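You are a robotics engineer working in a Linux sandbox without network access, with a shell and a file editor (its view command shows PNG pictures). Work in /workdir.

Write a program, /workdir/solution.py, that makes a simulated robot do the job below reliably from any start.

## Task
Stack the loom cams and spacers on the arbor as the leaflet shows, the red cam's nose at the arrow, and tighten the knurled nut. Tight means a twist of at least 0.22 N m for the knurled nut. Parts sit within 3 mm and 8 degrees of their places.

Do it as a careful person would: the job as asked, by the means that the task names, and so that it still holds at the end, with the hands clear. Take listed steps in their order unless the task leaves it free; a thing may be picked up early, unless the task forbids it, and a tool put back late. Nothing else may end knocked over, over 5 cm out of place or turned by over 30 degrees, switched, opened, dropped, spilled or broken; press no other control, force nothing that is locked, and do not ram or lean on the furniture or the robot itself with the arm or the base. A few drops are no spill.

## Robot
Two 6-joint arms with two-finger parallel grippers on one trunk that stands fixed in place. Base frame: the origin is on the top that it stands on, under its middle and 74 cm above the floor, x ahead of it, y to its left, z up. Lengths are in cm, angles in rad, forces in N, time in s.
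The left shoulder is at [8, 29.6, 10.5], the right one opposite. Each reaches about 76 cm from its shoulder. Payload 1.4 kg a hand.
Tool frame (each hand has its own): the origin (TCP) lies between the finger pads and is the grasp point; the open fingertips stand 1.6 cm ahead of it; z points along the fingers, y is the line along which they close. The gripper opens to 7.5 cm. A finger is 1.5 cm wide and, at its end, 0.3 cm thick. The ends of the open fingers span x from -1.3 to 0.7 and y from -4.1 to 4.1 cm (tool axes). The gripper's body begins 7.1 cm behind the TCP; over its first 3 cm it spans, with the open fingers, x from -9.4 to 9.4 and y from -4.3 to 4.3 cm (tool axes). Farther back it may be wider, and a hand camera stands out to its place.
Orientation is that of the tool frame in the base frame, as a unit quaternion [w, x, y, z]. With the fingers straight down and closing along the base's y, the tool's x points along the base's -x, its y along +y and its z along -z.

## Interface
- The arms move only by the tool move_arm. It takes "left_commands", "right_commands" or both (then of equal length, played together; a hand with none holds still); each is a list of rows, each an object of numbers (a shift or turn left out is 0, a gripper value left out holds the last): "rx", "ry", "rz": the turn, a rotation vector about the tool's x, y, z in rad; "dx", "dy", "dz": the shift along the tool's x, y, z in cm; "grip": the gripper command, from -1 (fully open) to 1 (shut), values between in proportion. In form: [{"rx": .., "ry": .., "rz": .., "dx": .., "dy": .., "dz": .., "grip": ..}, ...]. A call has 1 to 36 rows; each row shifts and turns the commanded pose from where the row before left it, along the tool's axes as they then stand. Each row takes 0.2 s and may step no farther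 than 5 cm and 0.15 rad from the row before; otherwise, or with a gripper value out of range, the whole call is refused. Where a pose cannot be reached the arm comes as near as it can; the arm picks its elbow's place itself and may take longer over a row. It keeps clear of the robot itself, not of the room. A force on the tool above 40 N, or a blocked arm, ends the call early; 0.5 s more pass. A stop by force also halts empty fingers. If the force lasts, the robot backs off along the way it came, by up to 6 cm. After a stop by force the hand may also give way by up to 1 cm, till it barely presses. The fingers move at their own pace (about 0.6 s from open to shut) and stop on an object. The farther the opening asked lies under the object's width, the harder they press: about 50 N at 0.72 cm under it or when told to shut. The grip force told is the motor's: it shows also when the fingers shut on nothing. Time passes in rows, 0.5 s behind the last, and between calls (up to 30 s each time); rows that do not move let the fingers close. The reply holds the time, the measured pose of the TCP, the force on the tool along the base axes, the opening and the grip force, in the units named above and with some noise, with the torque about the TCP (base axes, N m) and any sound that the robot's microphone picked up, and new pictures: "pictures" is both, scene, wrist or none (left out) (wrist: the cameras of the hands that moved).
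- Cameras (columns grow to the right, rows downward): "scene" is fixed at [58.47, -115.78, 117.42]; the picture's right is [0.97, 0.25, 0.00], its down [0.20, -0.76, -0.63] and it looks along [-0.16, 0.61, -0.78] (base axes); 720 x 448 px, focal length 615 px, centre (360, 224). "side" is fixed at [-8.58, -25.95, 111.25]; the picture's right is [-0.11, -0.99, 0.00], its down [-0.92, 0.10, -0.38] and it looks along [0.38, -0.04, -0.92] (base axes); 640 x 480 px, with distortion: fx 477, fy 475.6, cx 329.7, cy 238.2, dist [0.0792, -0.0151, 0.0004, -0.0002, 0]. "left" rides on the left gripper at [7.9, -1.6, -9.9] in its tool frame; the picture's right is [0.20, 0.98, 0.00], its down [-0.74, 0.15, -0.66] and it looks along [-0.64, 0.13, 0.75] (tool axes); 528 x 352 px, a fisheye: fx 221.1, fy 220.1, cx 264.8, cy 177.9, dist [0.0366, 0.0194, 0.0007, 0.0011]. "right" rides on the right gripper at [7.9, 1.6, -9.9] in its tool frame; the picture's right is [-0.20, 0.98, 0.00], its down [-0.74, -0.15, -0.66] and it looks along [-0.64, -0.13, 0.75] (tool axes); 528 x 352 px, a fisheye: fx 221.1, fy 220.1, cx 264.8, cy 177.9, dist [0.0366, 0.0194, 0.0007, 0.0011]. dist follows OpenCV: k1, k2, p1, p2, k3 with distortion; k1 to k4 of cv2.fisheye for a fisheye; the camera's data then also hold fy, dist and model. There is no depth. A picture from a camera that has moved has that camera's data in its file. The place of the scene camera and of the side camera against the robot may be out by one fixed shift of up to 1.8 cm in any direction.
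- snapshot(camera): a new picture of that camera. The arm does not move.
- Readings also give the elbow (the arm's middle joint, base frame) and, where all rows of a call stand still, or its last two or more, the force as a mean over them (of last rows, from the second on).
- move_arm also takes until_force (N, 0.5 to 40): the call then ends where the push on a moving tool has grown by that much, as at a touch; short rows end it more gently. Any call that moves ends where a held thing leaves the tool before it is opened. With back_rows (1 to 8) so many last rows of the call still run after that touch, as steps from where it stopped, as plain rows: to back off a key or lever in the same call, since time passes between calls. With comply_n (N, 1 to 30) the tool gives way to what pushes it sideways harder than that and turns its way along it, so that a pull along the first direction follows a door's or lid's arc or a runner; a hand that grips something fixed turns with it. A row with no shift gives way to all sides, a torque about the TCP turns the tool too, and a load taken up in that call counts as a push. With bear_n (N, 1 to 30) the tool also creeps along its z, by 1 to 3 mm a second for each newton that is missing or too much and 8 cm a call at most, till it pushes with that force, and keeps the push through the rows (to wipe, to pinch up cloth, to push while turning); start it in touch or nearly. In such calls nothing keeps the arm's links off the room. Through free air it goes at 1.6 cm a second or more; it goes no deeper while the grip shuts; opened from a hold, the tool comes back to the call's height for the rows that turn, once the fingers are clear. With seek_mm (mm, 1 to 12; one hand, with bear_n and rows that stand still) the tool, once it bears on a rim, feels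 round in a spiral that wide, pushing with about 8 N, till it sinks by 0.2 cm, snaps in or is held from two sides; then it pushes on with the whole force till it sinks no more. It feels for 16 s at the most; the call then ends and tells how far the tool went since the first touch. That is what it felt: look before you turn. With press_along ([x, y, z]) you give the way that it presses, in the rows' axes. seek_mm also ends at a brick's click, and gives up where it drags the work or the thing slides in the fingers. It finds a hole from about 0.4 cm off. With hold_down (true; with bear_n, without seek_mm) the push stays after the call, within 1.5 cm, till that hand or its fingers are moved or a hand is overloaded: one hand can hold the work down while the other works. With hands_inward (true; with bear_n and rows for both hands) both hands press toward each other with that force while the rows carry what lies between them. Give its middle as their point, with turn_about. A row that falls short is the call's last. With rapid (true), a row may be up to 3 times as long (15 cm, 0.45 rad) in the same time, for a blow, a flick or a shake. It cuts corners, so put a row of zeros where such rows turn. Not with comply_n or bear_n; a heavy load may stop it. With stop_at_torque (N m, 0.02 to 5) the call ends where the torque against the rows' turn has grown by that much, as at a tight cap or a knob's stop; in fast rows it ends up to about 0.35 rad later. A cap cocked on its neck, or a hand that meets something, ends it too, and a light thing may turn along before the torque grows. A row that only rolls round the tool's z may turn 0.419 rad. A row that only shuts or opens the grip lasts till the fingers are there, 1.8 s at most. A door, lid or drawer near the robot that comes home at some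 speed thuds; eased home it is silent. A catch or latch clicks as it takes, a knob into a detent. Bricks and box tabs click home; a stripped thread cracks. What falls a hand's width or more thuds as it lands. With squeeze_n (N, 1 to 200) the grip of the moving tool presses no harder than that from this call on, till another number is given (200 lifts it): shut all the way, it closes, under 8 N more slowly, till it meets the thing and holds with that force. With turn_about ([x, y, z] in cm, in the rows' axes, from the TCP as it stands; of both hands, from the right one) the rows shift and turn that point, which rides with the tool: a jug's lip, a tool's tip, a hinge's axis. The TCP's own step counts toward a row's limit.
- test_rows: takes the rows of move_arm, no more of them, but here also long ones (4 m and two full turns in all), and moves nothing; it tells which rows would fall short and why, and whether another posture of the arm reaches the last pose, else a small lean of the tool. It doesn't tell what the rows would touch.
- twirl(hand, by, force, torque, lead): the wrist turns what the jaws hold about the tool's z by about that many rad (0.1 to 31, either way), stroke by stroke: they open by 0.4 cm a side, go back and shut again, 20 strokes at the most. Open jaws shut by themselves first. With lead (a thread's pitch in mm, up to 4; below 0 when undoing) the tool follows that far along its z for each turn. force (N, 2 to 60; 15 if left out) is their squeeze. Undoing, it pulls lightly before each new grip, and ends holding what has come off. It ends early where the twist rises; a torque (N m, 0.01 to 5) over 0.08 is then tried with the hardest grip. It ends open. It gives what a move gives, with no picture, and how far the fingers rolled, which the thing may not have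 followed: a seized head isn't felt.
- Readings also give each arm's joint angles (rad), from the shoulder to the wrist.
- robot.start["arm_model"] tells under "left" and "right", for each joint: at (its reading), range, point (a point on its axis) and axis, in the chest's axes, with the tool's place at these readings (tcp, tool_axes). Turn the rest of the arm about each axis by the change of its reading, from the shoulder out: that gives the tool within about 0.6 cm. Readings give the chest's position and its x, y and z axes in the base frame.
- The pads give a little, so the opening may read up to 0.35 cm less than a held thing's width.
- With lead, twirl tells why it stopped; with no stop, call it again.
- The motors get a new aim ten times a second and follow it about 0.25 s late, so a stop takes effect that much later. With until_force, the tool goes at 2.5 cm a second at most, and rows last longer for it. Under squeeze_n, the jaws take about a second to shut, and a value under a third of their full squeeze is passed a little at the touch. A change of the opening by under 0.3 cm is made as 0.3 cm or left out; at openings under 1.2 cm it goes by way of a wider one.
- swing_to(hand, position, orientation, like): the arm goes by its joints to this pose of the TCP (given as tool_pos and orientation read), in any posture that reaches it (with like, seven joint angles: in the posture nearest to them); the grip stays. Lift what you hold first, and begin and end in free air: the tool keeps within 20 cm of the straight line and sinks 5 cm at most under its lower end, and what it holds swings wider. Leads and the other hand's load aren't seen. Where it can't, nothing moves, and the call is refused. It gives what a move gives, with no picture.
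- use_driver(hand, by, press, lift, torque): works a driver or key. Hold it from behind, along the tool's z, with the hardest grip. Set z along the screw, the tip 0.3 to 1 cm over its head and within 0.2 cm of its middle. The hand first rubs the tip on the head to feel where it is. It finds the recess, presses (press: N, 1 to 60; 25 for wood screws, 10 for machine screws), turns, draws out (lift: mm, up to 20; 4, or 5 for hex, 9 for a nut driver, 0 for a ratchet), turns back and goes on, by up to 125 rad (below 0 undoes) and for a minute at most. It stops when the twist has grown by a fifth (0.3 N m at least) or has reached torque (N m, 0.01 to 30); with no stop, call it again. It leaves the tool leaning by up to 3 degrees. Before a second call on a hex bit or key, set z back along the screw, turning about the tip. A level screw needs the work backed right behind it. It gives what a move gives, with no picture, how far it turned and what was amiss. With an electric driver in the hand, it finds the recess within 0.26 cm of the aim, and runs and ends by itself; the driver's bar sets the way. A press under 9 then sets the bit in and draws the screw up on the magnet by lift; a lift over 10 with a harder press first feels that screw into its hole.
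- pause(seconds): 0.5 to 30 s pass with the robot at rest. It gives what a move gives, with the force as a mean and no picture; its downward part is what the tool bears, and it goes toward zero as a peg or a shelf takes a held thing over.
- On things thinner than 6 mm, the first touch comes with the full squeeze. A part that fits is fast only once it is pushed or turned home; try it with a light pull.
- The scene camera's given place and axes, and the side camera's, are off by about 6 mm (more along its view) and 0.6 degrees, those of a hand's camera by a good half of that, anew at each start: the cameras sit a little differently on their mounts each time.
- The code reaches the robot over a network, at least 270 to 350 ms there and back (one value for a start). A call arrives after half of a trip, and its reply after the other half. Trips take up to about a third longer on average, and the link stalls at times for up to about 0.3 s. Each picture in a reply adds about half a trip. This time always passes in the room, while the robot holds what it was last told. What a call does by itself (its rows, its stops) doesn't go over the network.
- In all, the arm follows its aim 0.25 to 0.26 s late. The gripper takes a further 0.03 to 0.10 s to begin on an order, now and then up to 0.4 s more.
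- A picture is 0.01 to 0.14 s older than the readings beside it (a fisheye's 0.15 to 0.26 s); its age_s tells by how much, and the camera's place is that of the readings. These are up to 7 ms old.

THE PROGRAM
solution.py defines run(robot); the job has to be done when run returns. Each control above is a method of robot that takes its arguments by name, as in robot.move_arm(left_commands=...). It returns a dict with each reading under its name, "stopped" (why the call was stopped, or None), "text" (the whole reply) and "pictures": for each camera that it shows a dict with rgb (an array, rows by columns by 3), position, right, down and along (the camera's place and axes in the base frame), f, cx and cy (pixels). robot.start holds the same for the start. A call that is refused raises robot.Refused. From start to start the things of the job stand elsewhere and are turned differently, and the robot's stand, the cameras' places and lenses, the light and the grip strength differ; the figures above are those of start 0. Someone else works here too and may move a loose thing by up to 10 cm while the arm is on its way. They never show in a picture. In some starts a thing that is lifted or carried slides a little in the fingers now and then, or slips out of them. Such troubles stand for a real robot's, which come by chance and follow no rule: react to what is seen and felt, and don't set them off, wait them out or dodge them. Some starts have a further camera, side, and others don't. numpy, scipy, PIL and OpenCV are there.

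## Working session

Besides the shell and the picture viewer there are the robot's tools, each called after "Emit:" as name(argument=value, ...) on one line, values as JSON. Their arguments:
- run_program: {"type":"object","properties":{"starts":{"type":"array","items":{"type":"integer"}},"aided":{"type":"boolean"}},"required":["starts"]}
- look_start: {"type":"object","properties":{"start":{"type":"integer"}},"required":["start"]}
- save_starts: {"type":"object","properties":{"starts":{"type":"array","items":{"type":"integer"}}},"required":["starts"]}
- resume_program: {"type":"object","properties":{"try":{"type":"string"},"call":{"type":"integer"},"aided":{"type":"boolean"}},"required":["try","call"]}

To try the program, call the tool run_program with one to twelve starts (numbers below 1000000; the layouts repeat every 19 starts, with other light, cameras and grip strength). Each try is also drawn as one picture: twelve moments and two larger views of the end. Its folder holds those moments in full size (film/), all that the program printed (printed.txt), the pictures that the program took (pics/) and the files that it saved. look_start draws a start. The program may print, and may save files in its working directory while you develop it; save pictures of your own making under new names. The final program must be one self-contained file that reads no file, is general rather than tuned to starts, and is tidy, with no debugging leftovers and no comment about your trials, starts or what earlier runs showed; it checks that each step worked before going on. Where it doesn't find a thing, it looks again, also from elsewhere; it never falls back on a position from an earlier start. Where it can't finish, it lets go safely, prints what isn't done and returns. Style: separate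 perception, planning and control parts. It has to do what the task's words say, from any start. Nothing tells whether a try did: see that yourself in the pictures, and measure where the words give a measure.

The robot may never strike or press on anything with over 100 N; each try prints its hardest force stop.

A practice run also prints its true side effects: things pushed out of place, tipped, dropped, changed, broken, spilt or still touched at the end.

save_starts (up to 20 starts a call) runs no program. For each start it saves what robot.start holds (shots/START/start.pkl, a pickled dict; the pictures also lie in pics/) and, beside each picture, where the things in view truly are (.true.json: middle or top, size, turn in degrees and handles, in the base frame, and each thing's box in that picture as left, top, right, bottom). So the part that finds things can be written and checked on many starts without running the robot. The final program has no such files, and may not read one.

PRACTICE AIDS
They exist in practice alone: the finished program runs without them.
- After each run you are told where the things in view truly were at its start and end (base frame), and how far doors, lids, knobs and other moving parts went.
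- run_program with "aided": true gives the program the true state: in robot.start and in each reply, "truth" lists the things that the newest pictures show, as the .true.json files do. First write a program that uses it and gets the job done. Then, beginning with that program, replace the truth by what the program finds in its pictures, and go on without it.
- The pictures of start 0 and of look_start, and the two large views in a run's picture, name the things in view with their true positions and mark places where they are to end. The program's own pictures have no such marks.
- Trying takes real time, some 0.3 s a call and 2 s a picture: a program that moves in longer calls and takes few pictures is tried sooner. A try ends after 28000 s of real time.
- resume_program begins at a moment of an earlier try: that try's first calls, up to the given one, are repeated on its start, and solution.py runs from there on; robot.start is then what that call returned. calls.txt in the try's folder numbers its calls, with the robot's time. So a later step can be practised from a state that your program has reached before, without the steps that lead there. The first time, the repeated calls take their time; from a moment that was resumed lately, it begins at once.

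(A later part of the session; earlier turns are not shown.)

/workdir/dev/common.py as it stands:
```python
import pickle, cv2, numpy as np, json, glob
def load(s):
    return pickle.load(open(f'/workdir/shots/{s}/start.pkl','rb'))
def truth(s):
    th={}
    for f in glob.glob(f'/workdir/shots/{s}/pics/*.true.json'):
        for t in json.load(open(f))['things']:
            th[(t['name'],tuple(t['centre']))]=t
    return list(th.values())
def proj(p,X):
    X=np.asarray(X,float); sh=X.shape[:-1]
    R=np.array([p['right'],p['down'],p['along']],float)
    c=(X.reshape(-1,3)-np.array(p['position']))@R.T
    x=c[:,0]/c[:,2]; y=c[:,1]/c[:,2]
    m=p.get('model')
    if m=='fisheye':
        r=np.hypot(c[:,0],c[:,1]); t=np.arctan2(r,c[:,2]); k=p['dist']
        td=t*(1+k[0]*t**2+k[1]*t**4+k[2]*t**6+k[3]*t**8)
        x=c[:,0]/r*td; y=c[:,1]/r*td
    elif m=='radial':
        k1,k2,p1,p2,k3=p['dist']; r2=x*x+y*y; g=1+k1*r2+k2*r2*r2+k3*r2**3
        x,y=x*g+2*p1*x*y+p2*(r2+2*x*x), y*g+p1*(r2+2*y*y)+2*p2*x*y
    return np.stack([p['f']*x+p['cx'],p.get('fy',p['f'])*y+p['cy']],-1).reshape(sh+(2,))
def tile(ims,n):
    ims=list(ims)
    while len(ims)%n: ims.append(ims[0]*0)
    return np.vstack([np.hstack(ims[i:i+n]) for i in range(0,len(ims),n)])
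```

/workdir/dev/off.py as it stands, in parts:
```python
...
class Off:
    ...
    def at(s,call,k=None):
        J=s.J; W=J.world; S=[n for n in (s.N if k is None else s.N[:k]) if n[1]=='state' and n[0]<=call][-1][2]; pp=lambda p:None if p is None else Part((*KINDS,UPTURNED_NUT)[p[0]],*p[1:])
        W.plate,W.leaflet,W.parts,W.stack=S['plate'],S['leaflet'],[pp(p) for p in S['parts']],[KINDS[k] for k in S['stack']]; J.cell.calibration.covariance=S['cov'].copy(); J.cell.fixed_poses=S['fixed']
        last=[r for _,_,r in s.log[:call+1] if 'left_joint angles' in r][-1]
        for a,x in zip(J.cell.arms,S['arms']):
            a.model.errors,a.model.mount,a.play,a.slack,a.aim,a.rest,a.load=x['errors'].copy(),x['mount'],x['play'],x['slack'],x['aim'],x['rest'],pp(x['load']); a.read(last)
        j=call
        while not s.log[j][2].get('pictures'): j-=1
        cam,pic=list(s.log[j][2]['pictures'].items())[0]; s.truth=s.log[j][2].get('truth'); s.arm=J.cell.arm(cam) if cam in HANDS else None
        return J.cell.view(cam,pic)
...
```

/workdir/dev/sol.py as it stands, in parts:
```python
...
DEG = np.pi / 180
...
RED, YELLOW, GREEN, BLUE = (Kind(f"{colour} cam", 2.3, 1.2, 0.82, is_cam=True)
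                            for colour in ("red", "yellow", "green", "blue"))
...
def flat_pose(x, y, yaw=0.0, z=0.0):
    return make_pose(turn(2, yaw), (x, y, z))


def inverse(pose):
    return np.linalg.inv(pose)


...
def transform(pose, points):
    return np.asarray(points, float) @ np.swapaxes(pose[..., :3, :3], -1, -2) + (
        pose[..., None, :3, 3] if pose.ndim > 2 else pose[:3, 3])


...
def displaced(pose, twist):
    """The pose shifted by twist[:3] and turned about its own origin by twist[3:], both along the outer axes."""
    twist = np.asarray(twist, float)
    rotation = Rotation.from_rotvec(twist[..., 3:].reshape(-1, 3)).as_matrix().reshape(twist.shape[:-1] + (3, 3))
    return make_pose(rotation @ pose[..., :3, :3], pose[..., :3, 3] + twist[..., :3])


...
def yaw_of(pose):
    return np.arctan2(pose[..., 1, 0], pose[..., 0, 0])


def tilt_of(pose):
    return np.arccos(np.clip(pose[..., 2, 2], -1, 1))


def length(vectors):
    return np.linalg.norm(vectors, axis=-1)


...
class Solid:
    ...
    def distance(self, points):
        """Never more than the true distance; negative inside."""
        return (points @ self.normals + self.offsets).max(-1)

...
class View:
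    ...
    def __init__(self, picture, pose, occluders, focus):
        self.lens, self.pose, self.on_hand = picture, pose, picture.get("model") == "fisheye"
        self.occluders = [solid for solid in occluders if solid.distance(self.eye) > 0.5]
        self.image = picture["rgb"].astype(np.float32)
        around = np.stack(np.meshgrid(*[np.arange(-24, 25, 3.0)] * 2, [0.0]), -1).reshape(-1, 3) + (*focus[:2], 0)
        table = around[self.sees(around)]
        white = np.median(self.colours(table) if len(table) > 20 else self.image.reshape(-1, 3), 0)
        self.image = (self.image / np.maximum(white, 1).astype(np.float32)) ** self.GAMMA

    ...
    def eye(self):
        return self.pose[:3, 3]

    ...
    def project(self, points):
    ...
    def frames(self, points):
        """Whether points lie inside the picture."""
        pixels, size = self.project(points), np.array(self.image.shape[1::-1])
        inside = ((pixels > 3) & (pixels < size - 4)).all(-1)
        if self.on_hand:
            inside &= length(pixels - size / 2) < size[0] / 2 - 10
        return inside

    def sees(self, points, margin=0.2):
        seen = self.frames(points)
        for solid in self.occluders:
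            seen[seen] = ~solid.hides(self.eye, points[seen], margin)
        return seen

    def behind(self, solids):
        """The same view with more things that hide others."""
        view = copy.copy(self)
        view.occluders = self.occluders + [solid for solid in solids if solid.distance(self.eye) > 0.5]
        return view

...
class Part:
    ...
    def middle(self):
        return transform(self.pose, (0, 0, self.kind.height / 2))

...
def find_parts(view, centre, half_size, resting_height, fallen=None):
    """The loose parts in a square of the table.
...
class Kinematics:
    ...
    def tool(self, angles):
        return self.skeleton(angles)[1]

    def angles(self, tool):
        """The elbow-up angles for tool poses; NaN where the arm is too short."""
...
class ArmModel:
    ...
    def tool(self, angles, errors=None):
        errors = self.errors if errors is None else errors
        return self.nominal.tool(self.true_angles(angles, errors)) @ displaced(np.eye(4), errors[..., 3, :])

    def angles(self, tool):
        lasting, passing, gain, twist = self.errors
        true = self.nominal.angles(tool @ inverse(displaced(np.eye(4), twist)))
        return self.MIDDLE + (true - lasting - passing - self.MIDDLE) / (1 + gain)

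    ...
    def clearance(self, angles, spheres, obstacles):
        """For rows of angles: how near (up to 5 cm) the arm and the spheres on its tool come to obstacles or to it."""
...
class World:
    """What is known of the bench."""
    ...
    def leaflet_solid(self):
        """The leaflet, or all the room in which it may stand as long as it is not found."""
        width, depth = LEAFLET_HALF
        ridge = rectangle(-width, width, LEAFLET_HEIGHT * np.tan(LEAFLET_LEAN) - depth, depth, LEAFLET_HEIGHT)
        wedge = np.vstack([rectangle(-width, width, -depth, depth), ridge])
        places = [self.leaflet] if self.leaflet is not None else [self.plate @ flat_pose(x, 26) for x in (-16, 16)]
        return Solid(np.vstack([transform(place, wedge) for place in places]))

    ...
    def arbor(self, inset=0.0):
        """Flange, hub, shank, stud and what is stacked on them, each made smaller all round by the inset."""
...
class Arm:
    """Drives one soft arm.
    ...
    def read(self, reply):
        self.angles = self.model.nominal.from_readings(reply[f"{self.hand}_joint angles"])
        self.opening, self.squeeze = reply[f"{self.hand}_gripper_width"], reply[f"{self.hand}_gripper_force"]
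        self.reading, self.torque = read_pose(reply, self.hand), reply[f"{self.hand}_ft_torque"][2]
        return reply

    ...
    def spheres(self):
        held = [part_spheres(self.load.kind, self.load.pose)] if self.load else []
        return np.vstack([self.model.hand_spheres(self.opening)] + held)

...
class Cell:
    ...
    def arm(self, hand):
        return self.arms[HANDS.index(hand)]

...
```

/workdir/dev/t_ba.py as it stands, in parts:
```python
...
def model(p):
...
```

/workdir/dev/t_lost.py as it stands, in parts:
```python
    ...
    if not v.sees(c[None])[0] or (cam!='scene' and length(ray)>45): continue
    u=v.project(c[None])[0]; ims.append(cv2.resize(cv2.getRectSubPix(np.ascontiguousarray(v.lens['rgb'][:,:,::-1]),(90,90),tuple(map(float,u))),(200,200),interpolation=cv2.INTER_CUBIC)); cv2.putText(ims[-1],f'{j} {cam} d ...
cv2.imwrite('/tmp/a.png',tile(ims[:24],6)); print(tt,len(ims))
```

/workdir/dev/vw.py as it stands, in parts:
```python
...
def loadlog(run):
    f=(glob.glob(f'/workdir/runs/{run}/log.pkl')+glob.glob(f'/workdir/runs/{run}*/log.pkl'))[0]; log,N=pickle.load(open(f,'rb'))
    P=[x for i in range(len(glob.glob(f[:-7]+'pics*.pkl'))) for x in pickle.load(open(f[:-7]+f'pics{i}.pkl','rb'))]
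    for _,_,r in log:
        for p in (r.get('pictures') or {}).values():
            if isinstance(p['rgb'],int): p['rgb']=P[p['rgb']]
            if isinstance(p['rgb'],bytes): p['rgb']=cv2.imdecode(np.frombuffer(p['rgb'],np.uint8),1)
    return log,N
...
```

Emit:
run_program(starts=[13,14,10,9], aided=true)

```text
start 13: the program ran to its end; ended at 2189 s after 885 calls; force stops 0; side effects: none; picture: runs/029_start13/film.png
truly, at the start (base frame, cm): loom cam middle [47.8, 27.1, 0.6], turned -5.0 degrees; cam spacer middle [29.9, 32.4, 0.6], turned 68.0 degrees; loom cam middle [18.1, 1.5, 0.6], turned 168.0 degrees; cam spacer middle [56.1, 36.5, 0.6], turned 153.0 degrees; loom cam middle [33.2, 50.7, 0.6], turned 125.0 degrees; cam spacer middle [17.0, 32.4, 0.6], turned 152.0 degrees; loom cam middle [40.2, 15.0, 0.6], turned 24.0 degrees; thrust collar middle [-0.5, 13.8, 0.5], turned -28.0 degrees; knurled nut middle [18.8, -12.8, 0.9], turned -132.0 degrees; cam leaflet middle [54.5, 3.4, 13.3], turned -131.0 degrees
truly, at the end (base frame, cm): loom cam middle [31.5, 22.0, 3.6], turned -135.0 degrees; cam spacer middle [32.4, 22.8, 4.8], turned 51.0 degrees; loom cam middle [33.2, 22.0, 6.0], turned -44.0 degrees; cam spacer middle [32.4, 22.8, 9.6], turned -80.0 degrees; loom cam middle [33.2, 23.6, 8.4], turned 45.0 degrees; cam spacer middle [32.3, 22.7, 7.2], turned -163.0 degrees; loom cam middle [31.5, 23.6, 10.8], turned 135.0 degrees; thrust collar middle [32.3, 22.7, 11.9], turned -46.0 degrees; knurled nut middle [32.4, 22.8, 13.3], turned -143.0 degrees; cam leaflet middle [55.0, 3.6, 13.3], turned -131.0 degrees
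Done: all parts are seated on the arbor and the nut is tight.
calls 886

start 14: the program ran to its end; ended at 2018 s after 896 calls; force stops 0; side effects: none; picture: runs/029_start14/film.png
truly, at the start (base frame, cm): loom cam middle [29.8, 20.1, 0.6], turned -142.0 degrees; cam spacer middle [25.5, 34.8, 0.6], turned 145.0 degrees; loom cam middle [24.1, -19.4, 0.6], turned -110.0 degrees; cam spacer middle [44.5, 36.1, 0.6], turned -45.0 degrees; loom cam middle [34.4, 46.3, 0.6], turned 25.0 degrees; cam spacer middle [13.0, 5.5, 0.6], turned 62.0 degrees; loom cam middle [34.0, -13.2, 0.6], turned -29.0 degrees; thrust collar middle [44.8, 4.8, 0.5], turned 11.0 degrees; knurled nut middle [39.5, -23.2, 0.9], turned 64.0 degrees; cam leaflet middle [58.9, 10.2, 13.3], turned -90.0 degrees
truly, at the end (base frame, cm): loom cam middle [26.8, 7.8, 3.6], turned -90.0 degrees; cam spacer middle [26.8, 9.0, 7.2], turned 144.0 degrees; loom cam middle [28.0, 9.0, 6.0], turned 0.0 degrees; cam spacer middle [26.7, 9.0, 9.6], turned -13.0 degrees; loom cam middle [26.8, 10.2, 8.4], turned 91.0 degrees; cam spacer middle [26.8, 9.0, 4.8], turned -175.0 degrees; loom cam middle [25.6, 9.0, 10.8], turned 180.0 degrees; thrust collar middle [26.8, 9.0, 11.9], turned 129.0 degrees; knurled nut middle [26.8, 9.0, 13.3], turned -138.0 degrees
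Step 9: the knurled nut is not where it was seen.
Done: all parts are seated on the arbor and the nut is tight.
calls 897

start 10: the program ran to its end; ended at 1107 s after 322 calls; force stops 0; side effects: none; picture: runs/029_start10/film.png
truly, at the start (base frame, cm): loom cam middle [32.7, 15.2, 0.6], turned 93.0 degrees; cam spacer middle [17.7, 27.0, 0.6], turned 136.0 degrees; loom cam middle [13.2, -9.7, 0.6], turned 90.0 degrees; cam spacer middle [40.5, 32.0, 0.6], turned -131.0 degrees; loom cam middle [19.5, 47.8, 0.6], turned -79.0 degrees; cam spacer middle [24.7, -2.1, 0.6], turned -129.0 degrees; loom cam middle [35.1, 1.6, 0.6], turned 67.0 degrees; thrust collar middle [28.9, -28.6, 0.5], turned -55.0 degrees; knurled nut middle [27.5, -16.9, 0.9], turned 69.0 degrees; cam leaflet middle [55.4, 18.5, 13.3], turned -89.0 degrees
truly, at the end (base frame, cm): loom cam middle [21.8, 7.8, 3.6], turned -90.0 degrees; cam spacer middle [17.7, 27.0, 0.6], turned 136.0 degrees; loom cam middle [9.3, -1.8, 1.9], turned 90.0 degrees; cam spacer middle [40.5, 32.0, 0.6], turned -131.0 degrees; loom cam middle [19.5, 47.8, 0.6], turned -79.0 degrees; cam spacer middle [21.8, 8.9, 4.8], turned 40.0 degrees; loom cam middle [35.1, 1.6, 0.6], turned 67.0 degrees; thrust collar middle [28.9, -28.6, 0.5], turned -55.0 degrees; knurled nut middle [27.5, -16.9, 0.9], turned 69.0 degrees
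Step 3: no yellow cam is to be found.
Step 3: no yellow cam is to be found.
Stopped: the yellow cam did not go on after 2 mishaps.  Not done: yellow cam, spacer, green cam, spacer, blue cam, thrust collar, knurled nut.
calls 323

start 9: the program ran to its end; ended at 2529 s after 1003 calls; force stops 0; side effects: none; picture: runs/029_start9/film.png
truly, at the start (base frame, cm): loom cam middle [36.6, 13.1, 0.6], turned -39.0 degrees; cam spacer middle [29.5, 22.3, 0.6], turned -61.0 degrees; loom cam middle [34.1, -14.3, 0.6], turned 153.0 degrees; cam spacer middle [34.8, 39.5, 0.6], turned -37.0 degrees; loom cam middle [15.6, 43.0, 0.6], turned 92.0 degrees; cam spacer middle [7.9, -8.9, 0.6], turned -154.0 degrees; loom cam middle [22.6, -5.7, 0.6], turned 176.0 degrees; thrust collar middle [15.8, 5.3, 0.5], turned 153.0 degrees; knurled nut middle [33.8, -28.3, 0.9], turned 176.0 degrees; cam leaflet middle [60.1, 4.3, 13.3], turned -96.0 degrees
truly, at the end (base frame, cm): loom cam middle [26.8, 7.8, 3.6], turned -91.0 degrees; cam spacer middle [26.9, 9.0, 4.8], turned -29.0 degrees; loom cam middle [28.0, 9.0, 6.0], turned 0.0 degrees; cam spacer middle [26.8, 9.0, 7.2], turned -106.0 degrees; loom cam middle [26.8, 10.2, 8.4], turned 89.0 degrees; cam spacer middle [26.8, 9.0, 9.6], turned 34.0 degrees; loom cam middle [25.6, 9.0, 10.8], turned -180.0 degrees; thrust collar middle [26.7, 9.0, 11.9], turned 51.0 degrees; knurled nut middle [26.8, 9.0, 13.3], turned 69.0 degrees
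Step 1: the left arm stopped short: out of reach.
Step 9: the nut lies upside down.
Done: all parts are seated on the arbor and the nut is tight.
calls 1004
```

```bash
cd /workdir/dev && export OMP_NUM_THREADS=1 OPENBLAS_NUM_THREADS=1 && for s in 13 14 9 10; do echo == $s; grep -E "TROUBLE|plan |TRUTH|no flip" ../runs/029_start$s/say.txt | sed -E 's/ +/ /g; s/loom c|cam sp|thrust|knurle//g' | cut -c1-95; done; cat > t_lf.py <<'E'
from off import *
log,N=loadlog('029_start13'); last=None
for j,(n,k,r) in enumerate(log):
    T=[t for t in r.get('truth') or [] if 'leaf' in t['name']]
    if T:
        if last and T[0]['centre']!=last[1]: print(last,j,T[0]['centre'])
        last=(j,T[0]['centre'])
E
python t_lf.py
```

```text
== 13
35 t137 no flip
37 t143 plan red cam [47.66 26.62 0.06] 0.09 False left 0.00 None
77 t224 plan spacer [31.08 32.05 -0.38] 0.60 False left 12.00 None
129 t336 TRUTH flip [('', [21.3, -3.3, 3.4], -35.0, 90)]
155 t446 plan yellow cam [24.99 -4.86 2.36] 89.73 False
166 t473 plan yellow cam [22.77 -7.89 -0.27] 0.18 False left 0.00 None
206 t558 plan spacer [18.09 32.27 -0.28] 0.67 False left 0.00 None
302 t841 TRUTH flip [('', [33.7, 47.9, 3.3], 10.0, 90)]
304 t845 plan green cam [34.07 44.44 0.11] 0.37 False left 0.00 None
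360 t959 TRUTH flip [('', [46.6, 36.9, 1.7], 17.0, 90)]
362 t962 plan spacer [48. 35.65 1.7 ] 90.00 False
377 t991 plan spacer [48.07 34.94 -0.32] 0.55 False left 0.00 None
409 t1045 no flip
411 t1050 plan blue cam [40. 13.94 -0.07] 0.37 False left 0.00 None
478 t1225 TRUTH flip [('', [11.2, 14.3, 2.1], -120.0, 90)]
485 t1257 plan  collar [12.42 13.77 2.1 ] 90.00 False
499 t1290 plan  collar [10.23 15.34 0.37] 10.68 False
517 t1331 plan  collar [13.38 14.82 0.34] 0.31 False left 0.00 None
570 t1447 TROUBLE in sabotage the right arm stopped short: stopped in row 22 (right hand): the 
617 t1651 plan d nut [ 20.74 -17.42 -0.44] 0.17 True right -42.00 [ 23.87 -12.35]
649 t1725 plan d nut [ 24.88 -15.29 -0.27] 0.14 False right 0.00 [21.45 -7.62]
675 t1772 plan d nut [20.94 -7.31 -0.16] 15.53 False
693 t1809 plan d nut [23.6 -7.61 -0.29] 0.02 False left 0.00 None
== 14
44 t146 TROUBLE in sabotage the right arm is held back by something
99 t270 plan spacer [13.05 5.84 0.36] 0.23 False left 12.00 None
166 t405 TRUTH flip [('', [23.9, -18.4, 3.4], 15.0, 90)]
186 t487 plan yellow cam [ 28.2 -16.18 2.32] 89.72 False
196 t514 plan yellow cam [ 29. -19.14 0.06] 0.09 False right 0.00 [ 22.76 -10.24]
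217 t552 plan yellow cam [ 22.63 -10.32 -0.02] 0.13 False left 0.00 None
280 t741 plan spacer [24.73 35.79 -0.45] 0.81 False left 0.00 None
311 t806 no flip
313 t811 plan green cam [32.44 46.73 0.07] 0.20 False left 0.00 None
372 t933 TRUTH flip [('', [40.7, 29.7, 1.7], -157.0, 90)]
374 t938 plan spacer [40.39 30.14 1.7 ] 90.00 False
383 t962 plan spacer [39.73 32.13 -0.06] 0.84 False left 0.00 None
421 t1040 no flip
423 t1045 plan blue cam [ 33.49 -11.69 -0.17] 0.27 False right 12.00 None
490 t1182 TRUTH flip [('', [40.2, -2.8, 2.1], 160.0, 90)]
506 t1244 plan  collar [40.95 -1.93 2.1 ] 90.00 False
516 t1264 plan  collar [41.78 1.22 0.23] 0.33 False left 0.00 None
583 t1410 TRUTH flip [('', [45.5, -22.7, 1.8], -1.0, 90)]
585 t1416 plan d nut [ 46.8 -22.37 1.75] 90.00 False
596 t1438 plan d nut [ 45.28 -23.27 -0.62] 0.17 False right 0.00 [28.98 -6.35]
607 t1463 TROUBLE the d nut is not where it was seen
612 t1471 plan d nut [ 45.2 -23.14 0.22] 0.21 True right -42.00 [ 39.82 -16.88]
653 t1554 plan d nut [ 39.25 -21.34 0.03] 15.58 False
673 t1592 plan d nut [ 39.62 -20.82 -0.13] 0.29 False right 0.00 [29.99 -6.52]
698 t1632 plan d nut [30.24 -6.78 -0.11] 0.07 False left 0.00 None
== 9
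58 t194 TRUTH flip [('', [37.9, -8.2, 3.4], -166.0, 90)]
101 t367 TROUBLE the left arm stopped short: out of reach
117 t440 plan red cam [44.3 -4.58 2.25] 89.91 False
132 t475 plan red cam [43.81 -3.09 -0.1 ] 0.20 False left -24.00 None
174 t569 plan spacer [28.58 22.98 -0.41] 1.03 False left 12.00 None
234 t706 TRUTH flip [('', [32.4, -9.8, 3.4], 141.0, 90)]
253 t796 plan yellow cam [29.35 -5.43 2.21] 90.03 False
281 t870 plan yellow cam [27.64 -8.17 -0.11] 0.28 False left 0.00 None
322 t960 plan spacer [33.31 40.5 -0.27] 0.82 False left 0.00 None
354 t1029 no flip
356 t1034 plan green cam [14.08 42.1 0.19] 0.52 False left 0.00 None
422 t1179 TRUTH flip [('', [15.9, -10.2, 1.7], 50.0, 90)]
444 t1243 plan spacer [ 16.35 -10.35 1.7 ] 90.00 False
454 t1269 plan spacer [14.74 -8.88 0.26] 0.44 False left 0.00 None
511 t1417 TRUTH flip [('', [24.9, -8.3, 3.3], -85.0, 90)]
535 t1528 plan blue cam [ 25.91 -11.96 2.34] 89.34 False
544 t1550 plan blue cam [ 23.18 -12.46 -0.19] 0.05 False right 12.00 None
602 t1666 TRUTH flip [('', [13.5, -2.0, 2.1], 40.0, 90)]
628 t1750 plan  collar [14.27 -1.58 2.1 ] 90.00 False
642 t1796 plan  collar [11.25 0.21 0.36] 0.34 False left 0.00 None
694 t1913 TRUTH flip [('', [35.2, -19.7, 1.8], -144.0, 90)]
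696 t1918 plan d nut [ 36.26 -19.46 1.75] 90.00 False
706 t1944 plan d nut [ 33.51 -17.33 -0.46] 0.29 False right 0.00 [28.55 -6.89]
711 t1958 TROUBLE the nut lies upside down
715 t1966 plan d nut [ 33.71 -17.44 1.62] 0.11 True right -42.00 [ 35.35 -17.35]
747 t2044 plan d nut [ 36.46 -19.93 -0.12] 16.80 False
767 t2080 plan d nut [ 37.84 -19.47 -0.2 ] 0.12 False right 0.00 [26.19 -4.33]
792 t2127 plan d nut [26.23 -4.31 -0.02] 0.05 False left 0.00 None
== 10
50 t183 TRUTH flip [('', [30.2, 33.8, 3.4], -175.0, 90)]
70 t261 plan red cam [26.23 34.18 2.08] 90.90 False
81 t288 plan red cam [26.4 30.89 0.07] 0.44 False left 12.00 None
119 t372 plan spacer [24.36 -2.47 -0.56] 0.96 False left 12.00 None
178 t534 TRUTH flip [('', [9.4, -6.7, 3.4], 93.0, 90)]
255 t842 TROUBLE no yellow cam is to be found
322 t1104 TROUBLE no yellow cam is to be found
(7, [54.5, 3.4, 13.3]) 8 [54.6, 3.5, 13.3]
(152, [54.6, 3.5, 13.3]) 153 [54.8, 3.8, 13.3]
(691, [54.8, 3.8, 13.3]) 692 [54.9, 3.7, 13.3]
(694, [54.9, 3.7, 13.3]) 695 [55.0, 3.6, 13.3]
```

```bash
cd /workdir/dev && export OMP_NUM_THREADS=1 OPENBLAS_NUM_THREADS=1 && cat > t_stand.py <<'E'
from off import *
import time
O=Off('029_start10'); c=np.array([9.3,-1.8,1.9]); ims=[]
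for j in range(179,256):
    n,k,r=O.log[j]
    if not r.get('pictures'): continue
    v=O.at(j); W=O.J.world; cam=list(r['pictures'])[0]; ray=v.eye-c
    v=v.behind(W.arbor()[2:]+([W.leaflet_solid()] if W.leaflet is not None else [])); centre,half=(v.eye,26) if v.on_hand else (W.plate[:3,3],62)
    P=[p for p in find_parts(v,centre,half,W.resting_height,YELLOW) if p.kind is YELLOW]
    print(j,cam,v.eye.round(0),f'cos{ray[0]/length(ray):.2f}',v.frames(c[None])[0],v.sees(c[None])[0],[(p.middle.round(1).tolist(),round(tilt_of(p.pose)/DEG),round(yaw_of(p.pose)/DEG),round(p.certainty,2),p.seen_closely) for p in P])
    if v.frames(c[None])[0] and (length(ray)<45 or not v.on_hand):
        u=v.project(c[None])[0]; ims.append(cv2.resize(cv2.getRectSubPix(np.ascontiguousarray(v.lens['rgb'][:,:,::-1]),(90,90),tuple(map(float,u))),(180,180),interpolation=cv2.INTER_CUBIC)); cv2.putText(ims[-1],f'{j} {cam}',(3,12),0,.4,(0,0,255))
cv2.imwrite('/tmp/a.png',tile(ims[:14],7))
E
python t_stand.py 2>&1 | sed 's/np.float64//g; s/np.float32//g; s/np.True_/T/g; s/np.False_/F/g'; cat > t_lf.py <<'E'
from off import *
O=Off('029_start13'); O.at(35); C=O.J.cell; W=O.J.world; print('est',W.leaflet[:2,3],yaw_of(W.leaflet)/DEG,'plate',W.plate[:2,3])
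T=World(W.plate,flat_pose(54.6,3.5,-131*DEG)); L=T.leaflet_solid()
for j in [*range(1,10),*range(149,155),*range(689,697)]:
    n,k,r=O.log[j]
    if j>35: O.at(j); 
    if n!='move_arm': print(j,n); continue
    a=C.arm(list(k)[0].split('_')[0]); prev=[r for _,_,r in O.log[:j] if 'left_joint angles' in r][-1]; a.read(prev); cmd=a.reading; A=[]
    for row in list(k.values())[0]:
        cmd=cmd@displaced(np.eye(4),[row.get(x,0) for x in Arm.STEP_KEYS]); A.append(a.model.nominal.angles(cmd))
    A=np.array(A); a.read(r); sp=a.spheres(); d=L.distance(transform(a.model.tool(A),sp[:,:3]))-sp[:,3]; i,s=np.unravel_index(d.argmin(),d.shape)
    print(j,a.hand,len(A),'clear',a.model.clearance(A,sp,[L]).min().round(2),'est',a.model.clearance(A,sp,[W.leaflet_solid()]).min().round(2),'row',i,'sphere',sp[s],'in leaflet',transform(inverse(T.leaflet)@a.model.tool(A[i]),sp[s,:3]),r['stopped'])
E
python t_lf.py
```

```text
183 right [10. -5. 18.] cos0.03 True True []
186 scene [-52.  89.  91.] cos-0.44 True True []
187 scene [-52.  89.  91.] cos-0.44 True True []
190 right [ 34. -21.  10.] cos0.76 True True []
195 left [39. 10. 24.] cos0.76 True True []
198 left [ 8.  6. 23.] cos-0.05 True True []
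200 left [ 2.  7. 26.] cos-0.26 True True []
205 right [38. -9. 25.] cos0.77 True True []
207 right [21. -9. 24.] cos0.45 False False []
209 right [ 3. -8. 25.] cos-0.26 True True []
213 left [38. 29. 24.] cos0.61 False False []
216 left [10. 24. 23.] cos0.02 False False []
220 right [ 8.  2. 23.] cos-0.07 False False []
223 right [ 33. -28.  24.] cos0.57 True False []
226 right [ 13. -24.  24.] cos0.11 False False []
230 left [ 4. -3. 21.] cos-0.24 False False []
233 left [35. 46. 24.] cos0.44 True False []
236 left [ 5. 38. 23.] cos-0.09 False False []
239 right [ 32. -45.  25.] cos0.42 True True []
241 right [ 15. -41.  24.] cos0.12 True True []
243 right [ -2. -40.  24.] cos-0.24 False False []
247 left [37. 63. 25.] cos0.37 False False []
249 left [21. 63. 24.] cos0.16 True True []
251 left [ 3. 66. 24.] cos-0.09 True False []
254 scene [-52.  89.  91.] cos-0.44 True True []
255 scene [-52.  89.  91.] cos-0.44 True True []
est [59.94  3.72] -130.75061159760835 plate [33.27 22.41]
1 left 19 clear 5.0 est 5.0 row 0 sphere [-8.   -5.19 -7.2   1.6 ] in leaflet [-10.8  -17.68  20.23] None
2 left 19 clear 5.0 est 5.0 row 0 sphere [-0.3  -4.02  1.2   0.3 ] in leaflet [ -6.1  -24.    20.05] None
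3 snapshot
4 snapshot
5 snapshot
6 left 36 clear 5.0 est 5.0 row 1 sphere [-0.3  -4.02  1.2   0.3 ] in leaflet [  9.34 -29.65  21.44] None
7 left 2 clear 5.0 est 5.0 row 0 sphere [  8.5  -1.7 -10.6   1.8] in leaflet [  2.5  -62.88  27.84] None
8 right 36 clear -0.1 est 3.56 row 15 sphere [-8.   -5.19 -7.2   1.6 ] in leaflet [22.5   1.66 21.72] None
9 right 8 clear 5.0 est 5.0 row 0 sphere [ 0.35 -4.02  1.3   0.3 ] in leaflet [ 13.37 -16.58  16.36] None
149 left 32 clear 5.0 est 5.0 row 0 sphere [ 0.35 -3.37  1.3   0.3 ] in leaflet [ -2.34 -45.67  13.52] None
150 right 36 clear 0.34 est 3.87 row 26 sphere [-8.    5.19 -7.2   1.6 ] in leaflet [22.94 -0.07 20.04] None
151 right 2 clear 0.41 est 3.86 row 0 sphere [-5.6   5.19 -7.2   1.6 ] in leaflet [22.34 -2.11 17.07] None
152 snapshot
153 right 36 clear 0.18 est 3.82 row 2 sphere [-8.    5.19 -7.2   1.6 ] in leaflet [22.78 -1.24 17.61] None
154 right 3 clear 5.0 est 5.0 row 0 sphere [ 0.35 -4.02  1.3   0.3 ] in leaflet [ 24.18 -13.6    7.93] None
689 right 15 clear 1.68 est 4.61 row 13 sphere [-7.9 -3.  -8.6  1.6] in leaflet [23.31 -6.61 11.83] None
690 right 3 clear 3.02 est 5.0 row 0 sphere [-7.9 -3.  -8.6  1.6] in leaflet [24.66 -7.83 12.39] None
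691 right 5 clear 2.53 est 5.0 row 0 sphere [-7.9 -3.  -8.6  1.6] in leaflet [24.21 -7.34 12.27] None
692 right 12 clear -1.26 est 1.81 row 10 sphere [-8.    1.44 -7.2   1.6 ] in leaflet [20.55 -3.9  10.64] None
693 snapshot
694 left 2 clear 5.0 est 5.0 row 0 sphere [  8.5  -1.7 -10.6   1.8] in leaflet [  1.55 -63.42  27.85] None
695 right 24 clear 0.51 est 3.49 row 1 sphere [-7.9  0.  -8.6  1.6] in leaflet [22.73 -3.25 15.3 ] None
696 left 36 clear 5.0 est 5.0 row 35 sphere [ 0.35 -3.    1.3   0.3 ] in leaflet [-12.63 -24.44  14.08] None
```

View /tmp/a.png

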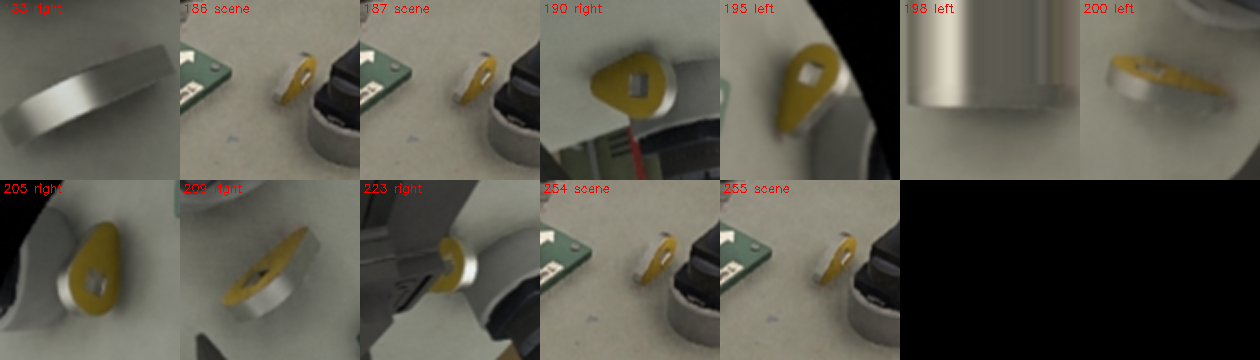

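```bash
cd /workdir; ls; ls dev dev/src; wc -l dev/src/*.py; cat dev/t_stand.py
```

```text
dev
pics
runs
shots
solution.py
start0
v
dev:
build.py
cal1.py
cal2.pkl
cal2.py
cal3.pkl
cal3.py
cal4.pkl
cal4.py
common.py
e1.py
e2.py
e3.py
e4.py
e5.py
e6.py
e7.py
e8.py
e9.py
ed.py
endyaw.py
final.py
fing.py
fing2.py
fing3.py
hm.py
lint.py
obst.py
off.py
rec.py
sc.py
show.py
sol.py
src
src_024
src_025
src_025pre
src_026
src_027pre
src_028
sv.py
t_13.py
t_abs.py
t_arb.py
t_arb2.py
t_ba.py
t_body.py
t_body2.py
t_body3.py
t_body4.py
t_body5.py
t_body6.py
t_body7.py
t_cal.py
t_cal2.py
t_det.py
t_flip.py
t_foot.py
t_grasp.py
t_kal.py
t_kin.py
t_leaf.py
t_leaf2.py
t_lf.py
t_lost.py
t_noside.py
t_nut.py
t_nut2.py
t_nutdown.py
t_odd0.py
t_odd1.py
t_odd2.py
t_odd3.py
t_odd4.py
t_plate.py
t_play.py
t_reach.py
t_rest.py
t_ring.py
t_ring2.py
t_ring3.py
t_ring4.py
t_ring5.py
t_search.py
t_slide.py
t_slip.py
t_stand.py
t_tilt.py
t_wind.py
vis0.py
vw.py
x1.py
x2.py
x3.py
x4.py
xlib.py

dev/src:
a_head.py
b_see.py
c_kin.py
d_plan.py
e_ctl.py
f_job.py
g_job.py
   193 dev/src/a_head.py
   493 dev/src/b_see.py
   301 dev/src/c_kin.py
   275 dev/src/d_plan.py
   141 dev/src/e_ctl.py
   176 dev/src/f_job.py
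   469 dev/src/g_job.py
  2048 total
from off import *
import time
O=Off('029_start10'); c=np.array([9.3,-1.8,1.9]); ims=[]
for j in range(179,256):
    n,k,r=O.log[j]
    if not r.get('pictures'): continue
    v=O.at(j); W=O.J.world; cam=list(r['pictures'])[0]; ray=v.eye-c
    v=v.behind(W.arbor()[2:]+([W.leaflet_solid()] if W.leaflet is not None else [])); centre,half=(v.eye,26) if v.on_hand else (W.plate[:3,3],62)
    P=[p for p in find_parts(v,centre,half,W.resting_height,YELLOW) if p.kind is YELLOW]
    print(j,cam,v.eye.round(0),f'cos{ray[0]/length(ray):.2f}',v.frames(c[None])[0],v.sees(c[None])[0],[(p.middle.round(1).tolist(),round(tilt_of(p.pose)/DEG),round(yaw_of(p.pose)/DEG),round(p.certainty,2),p.seen_closely) for p in P])
    if v.frames(c[None])[0] and (length(ray)<45 or not v.on_hand):
        u=v.project(c[None])[0]; ims.append(cv2.resize(cv2.getRectSubPix(np.ascontiguousarray(v.lens['rgb'][:,:,::-1]),(90,90),tuple(map(float,u))),(180,180),interpolation=cv2.INTER_CUBIC)); cv2.putText(ims[-1],f'{j} {cam}',(3,12),0,.4,(0,0,255))
cv2.imwrite('/tmp/a.png',tile(ims[:14],7))
```

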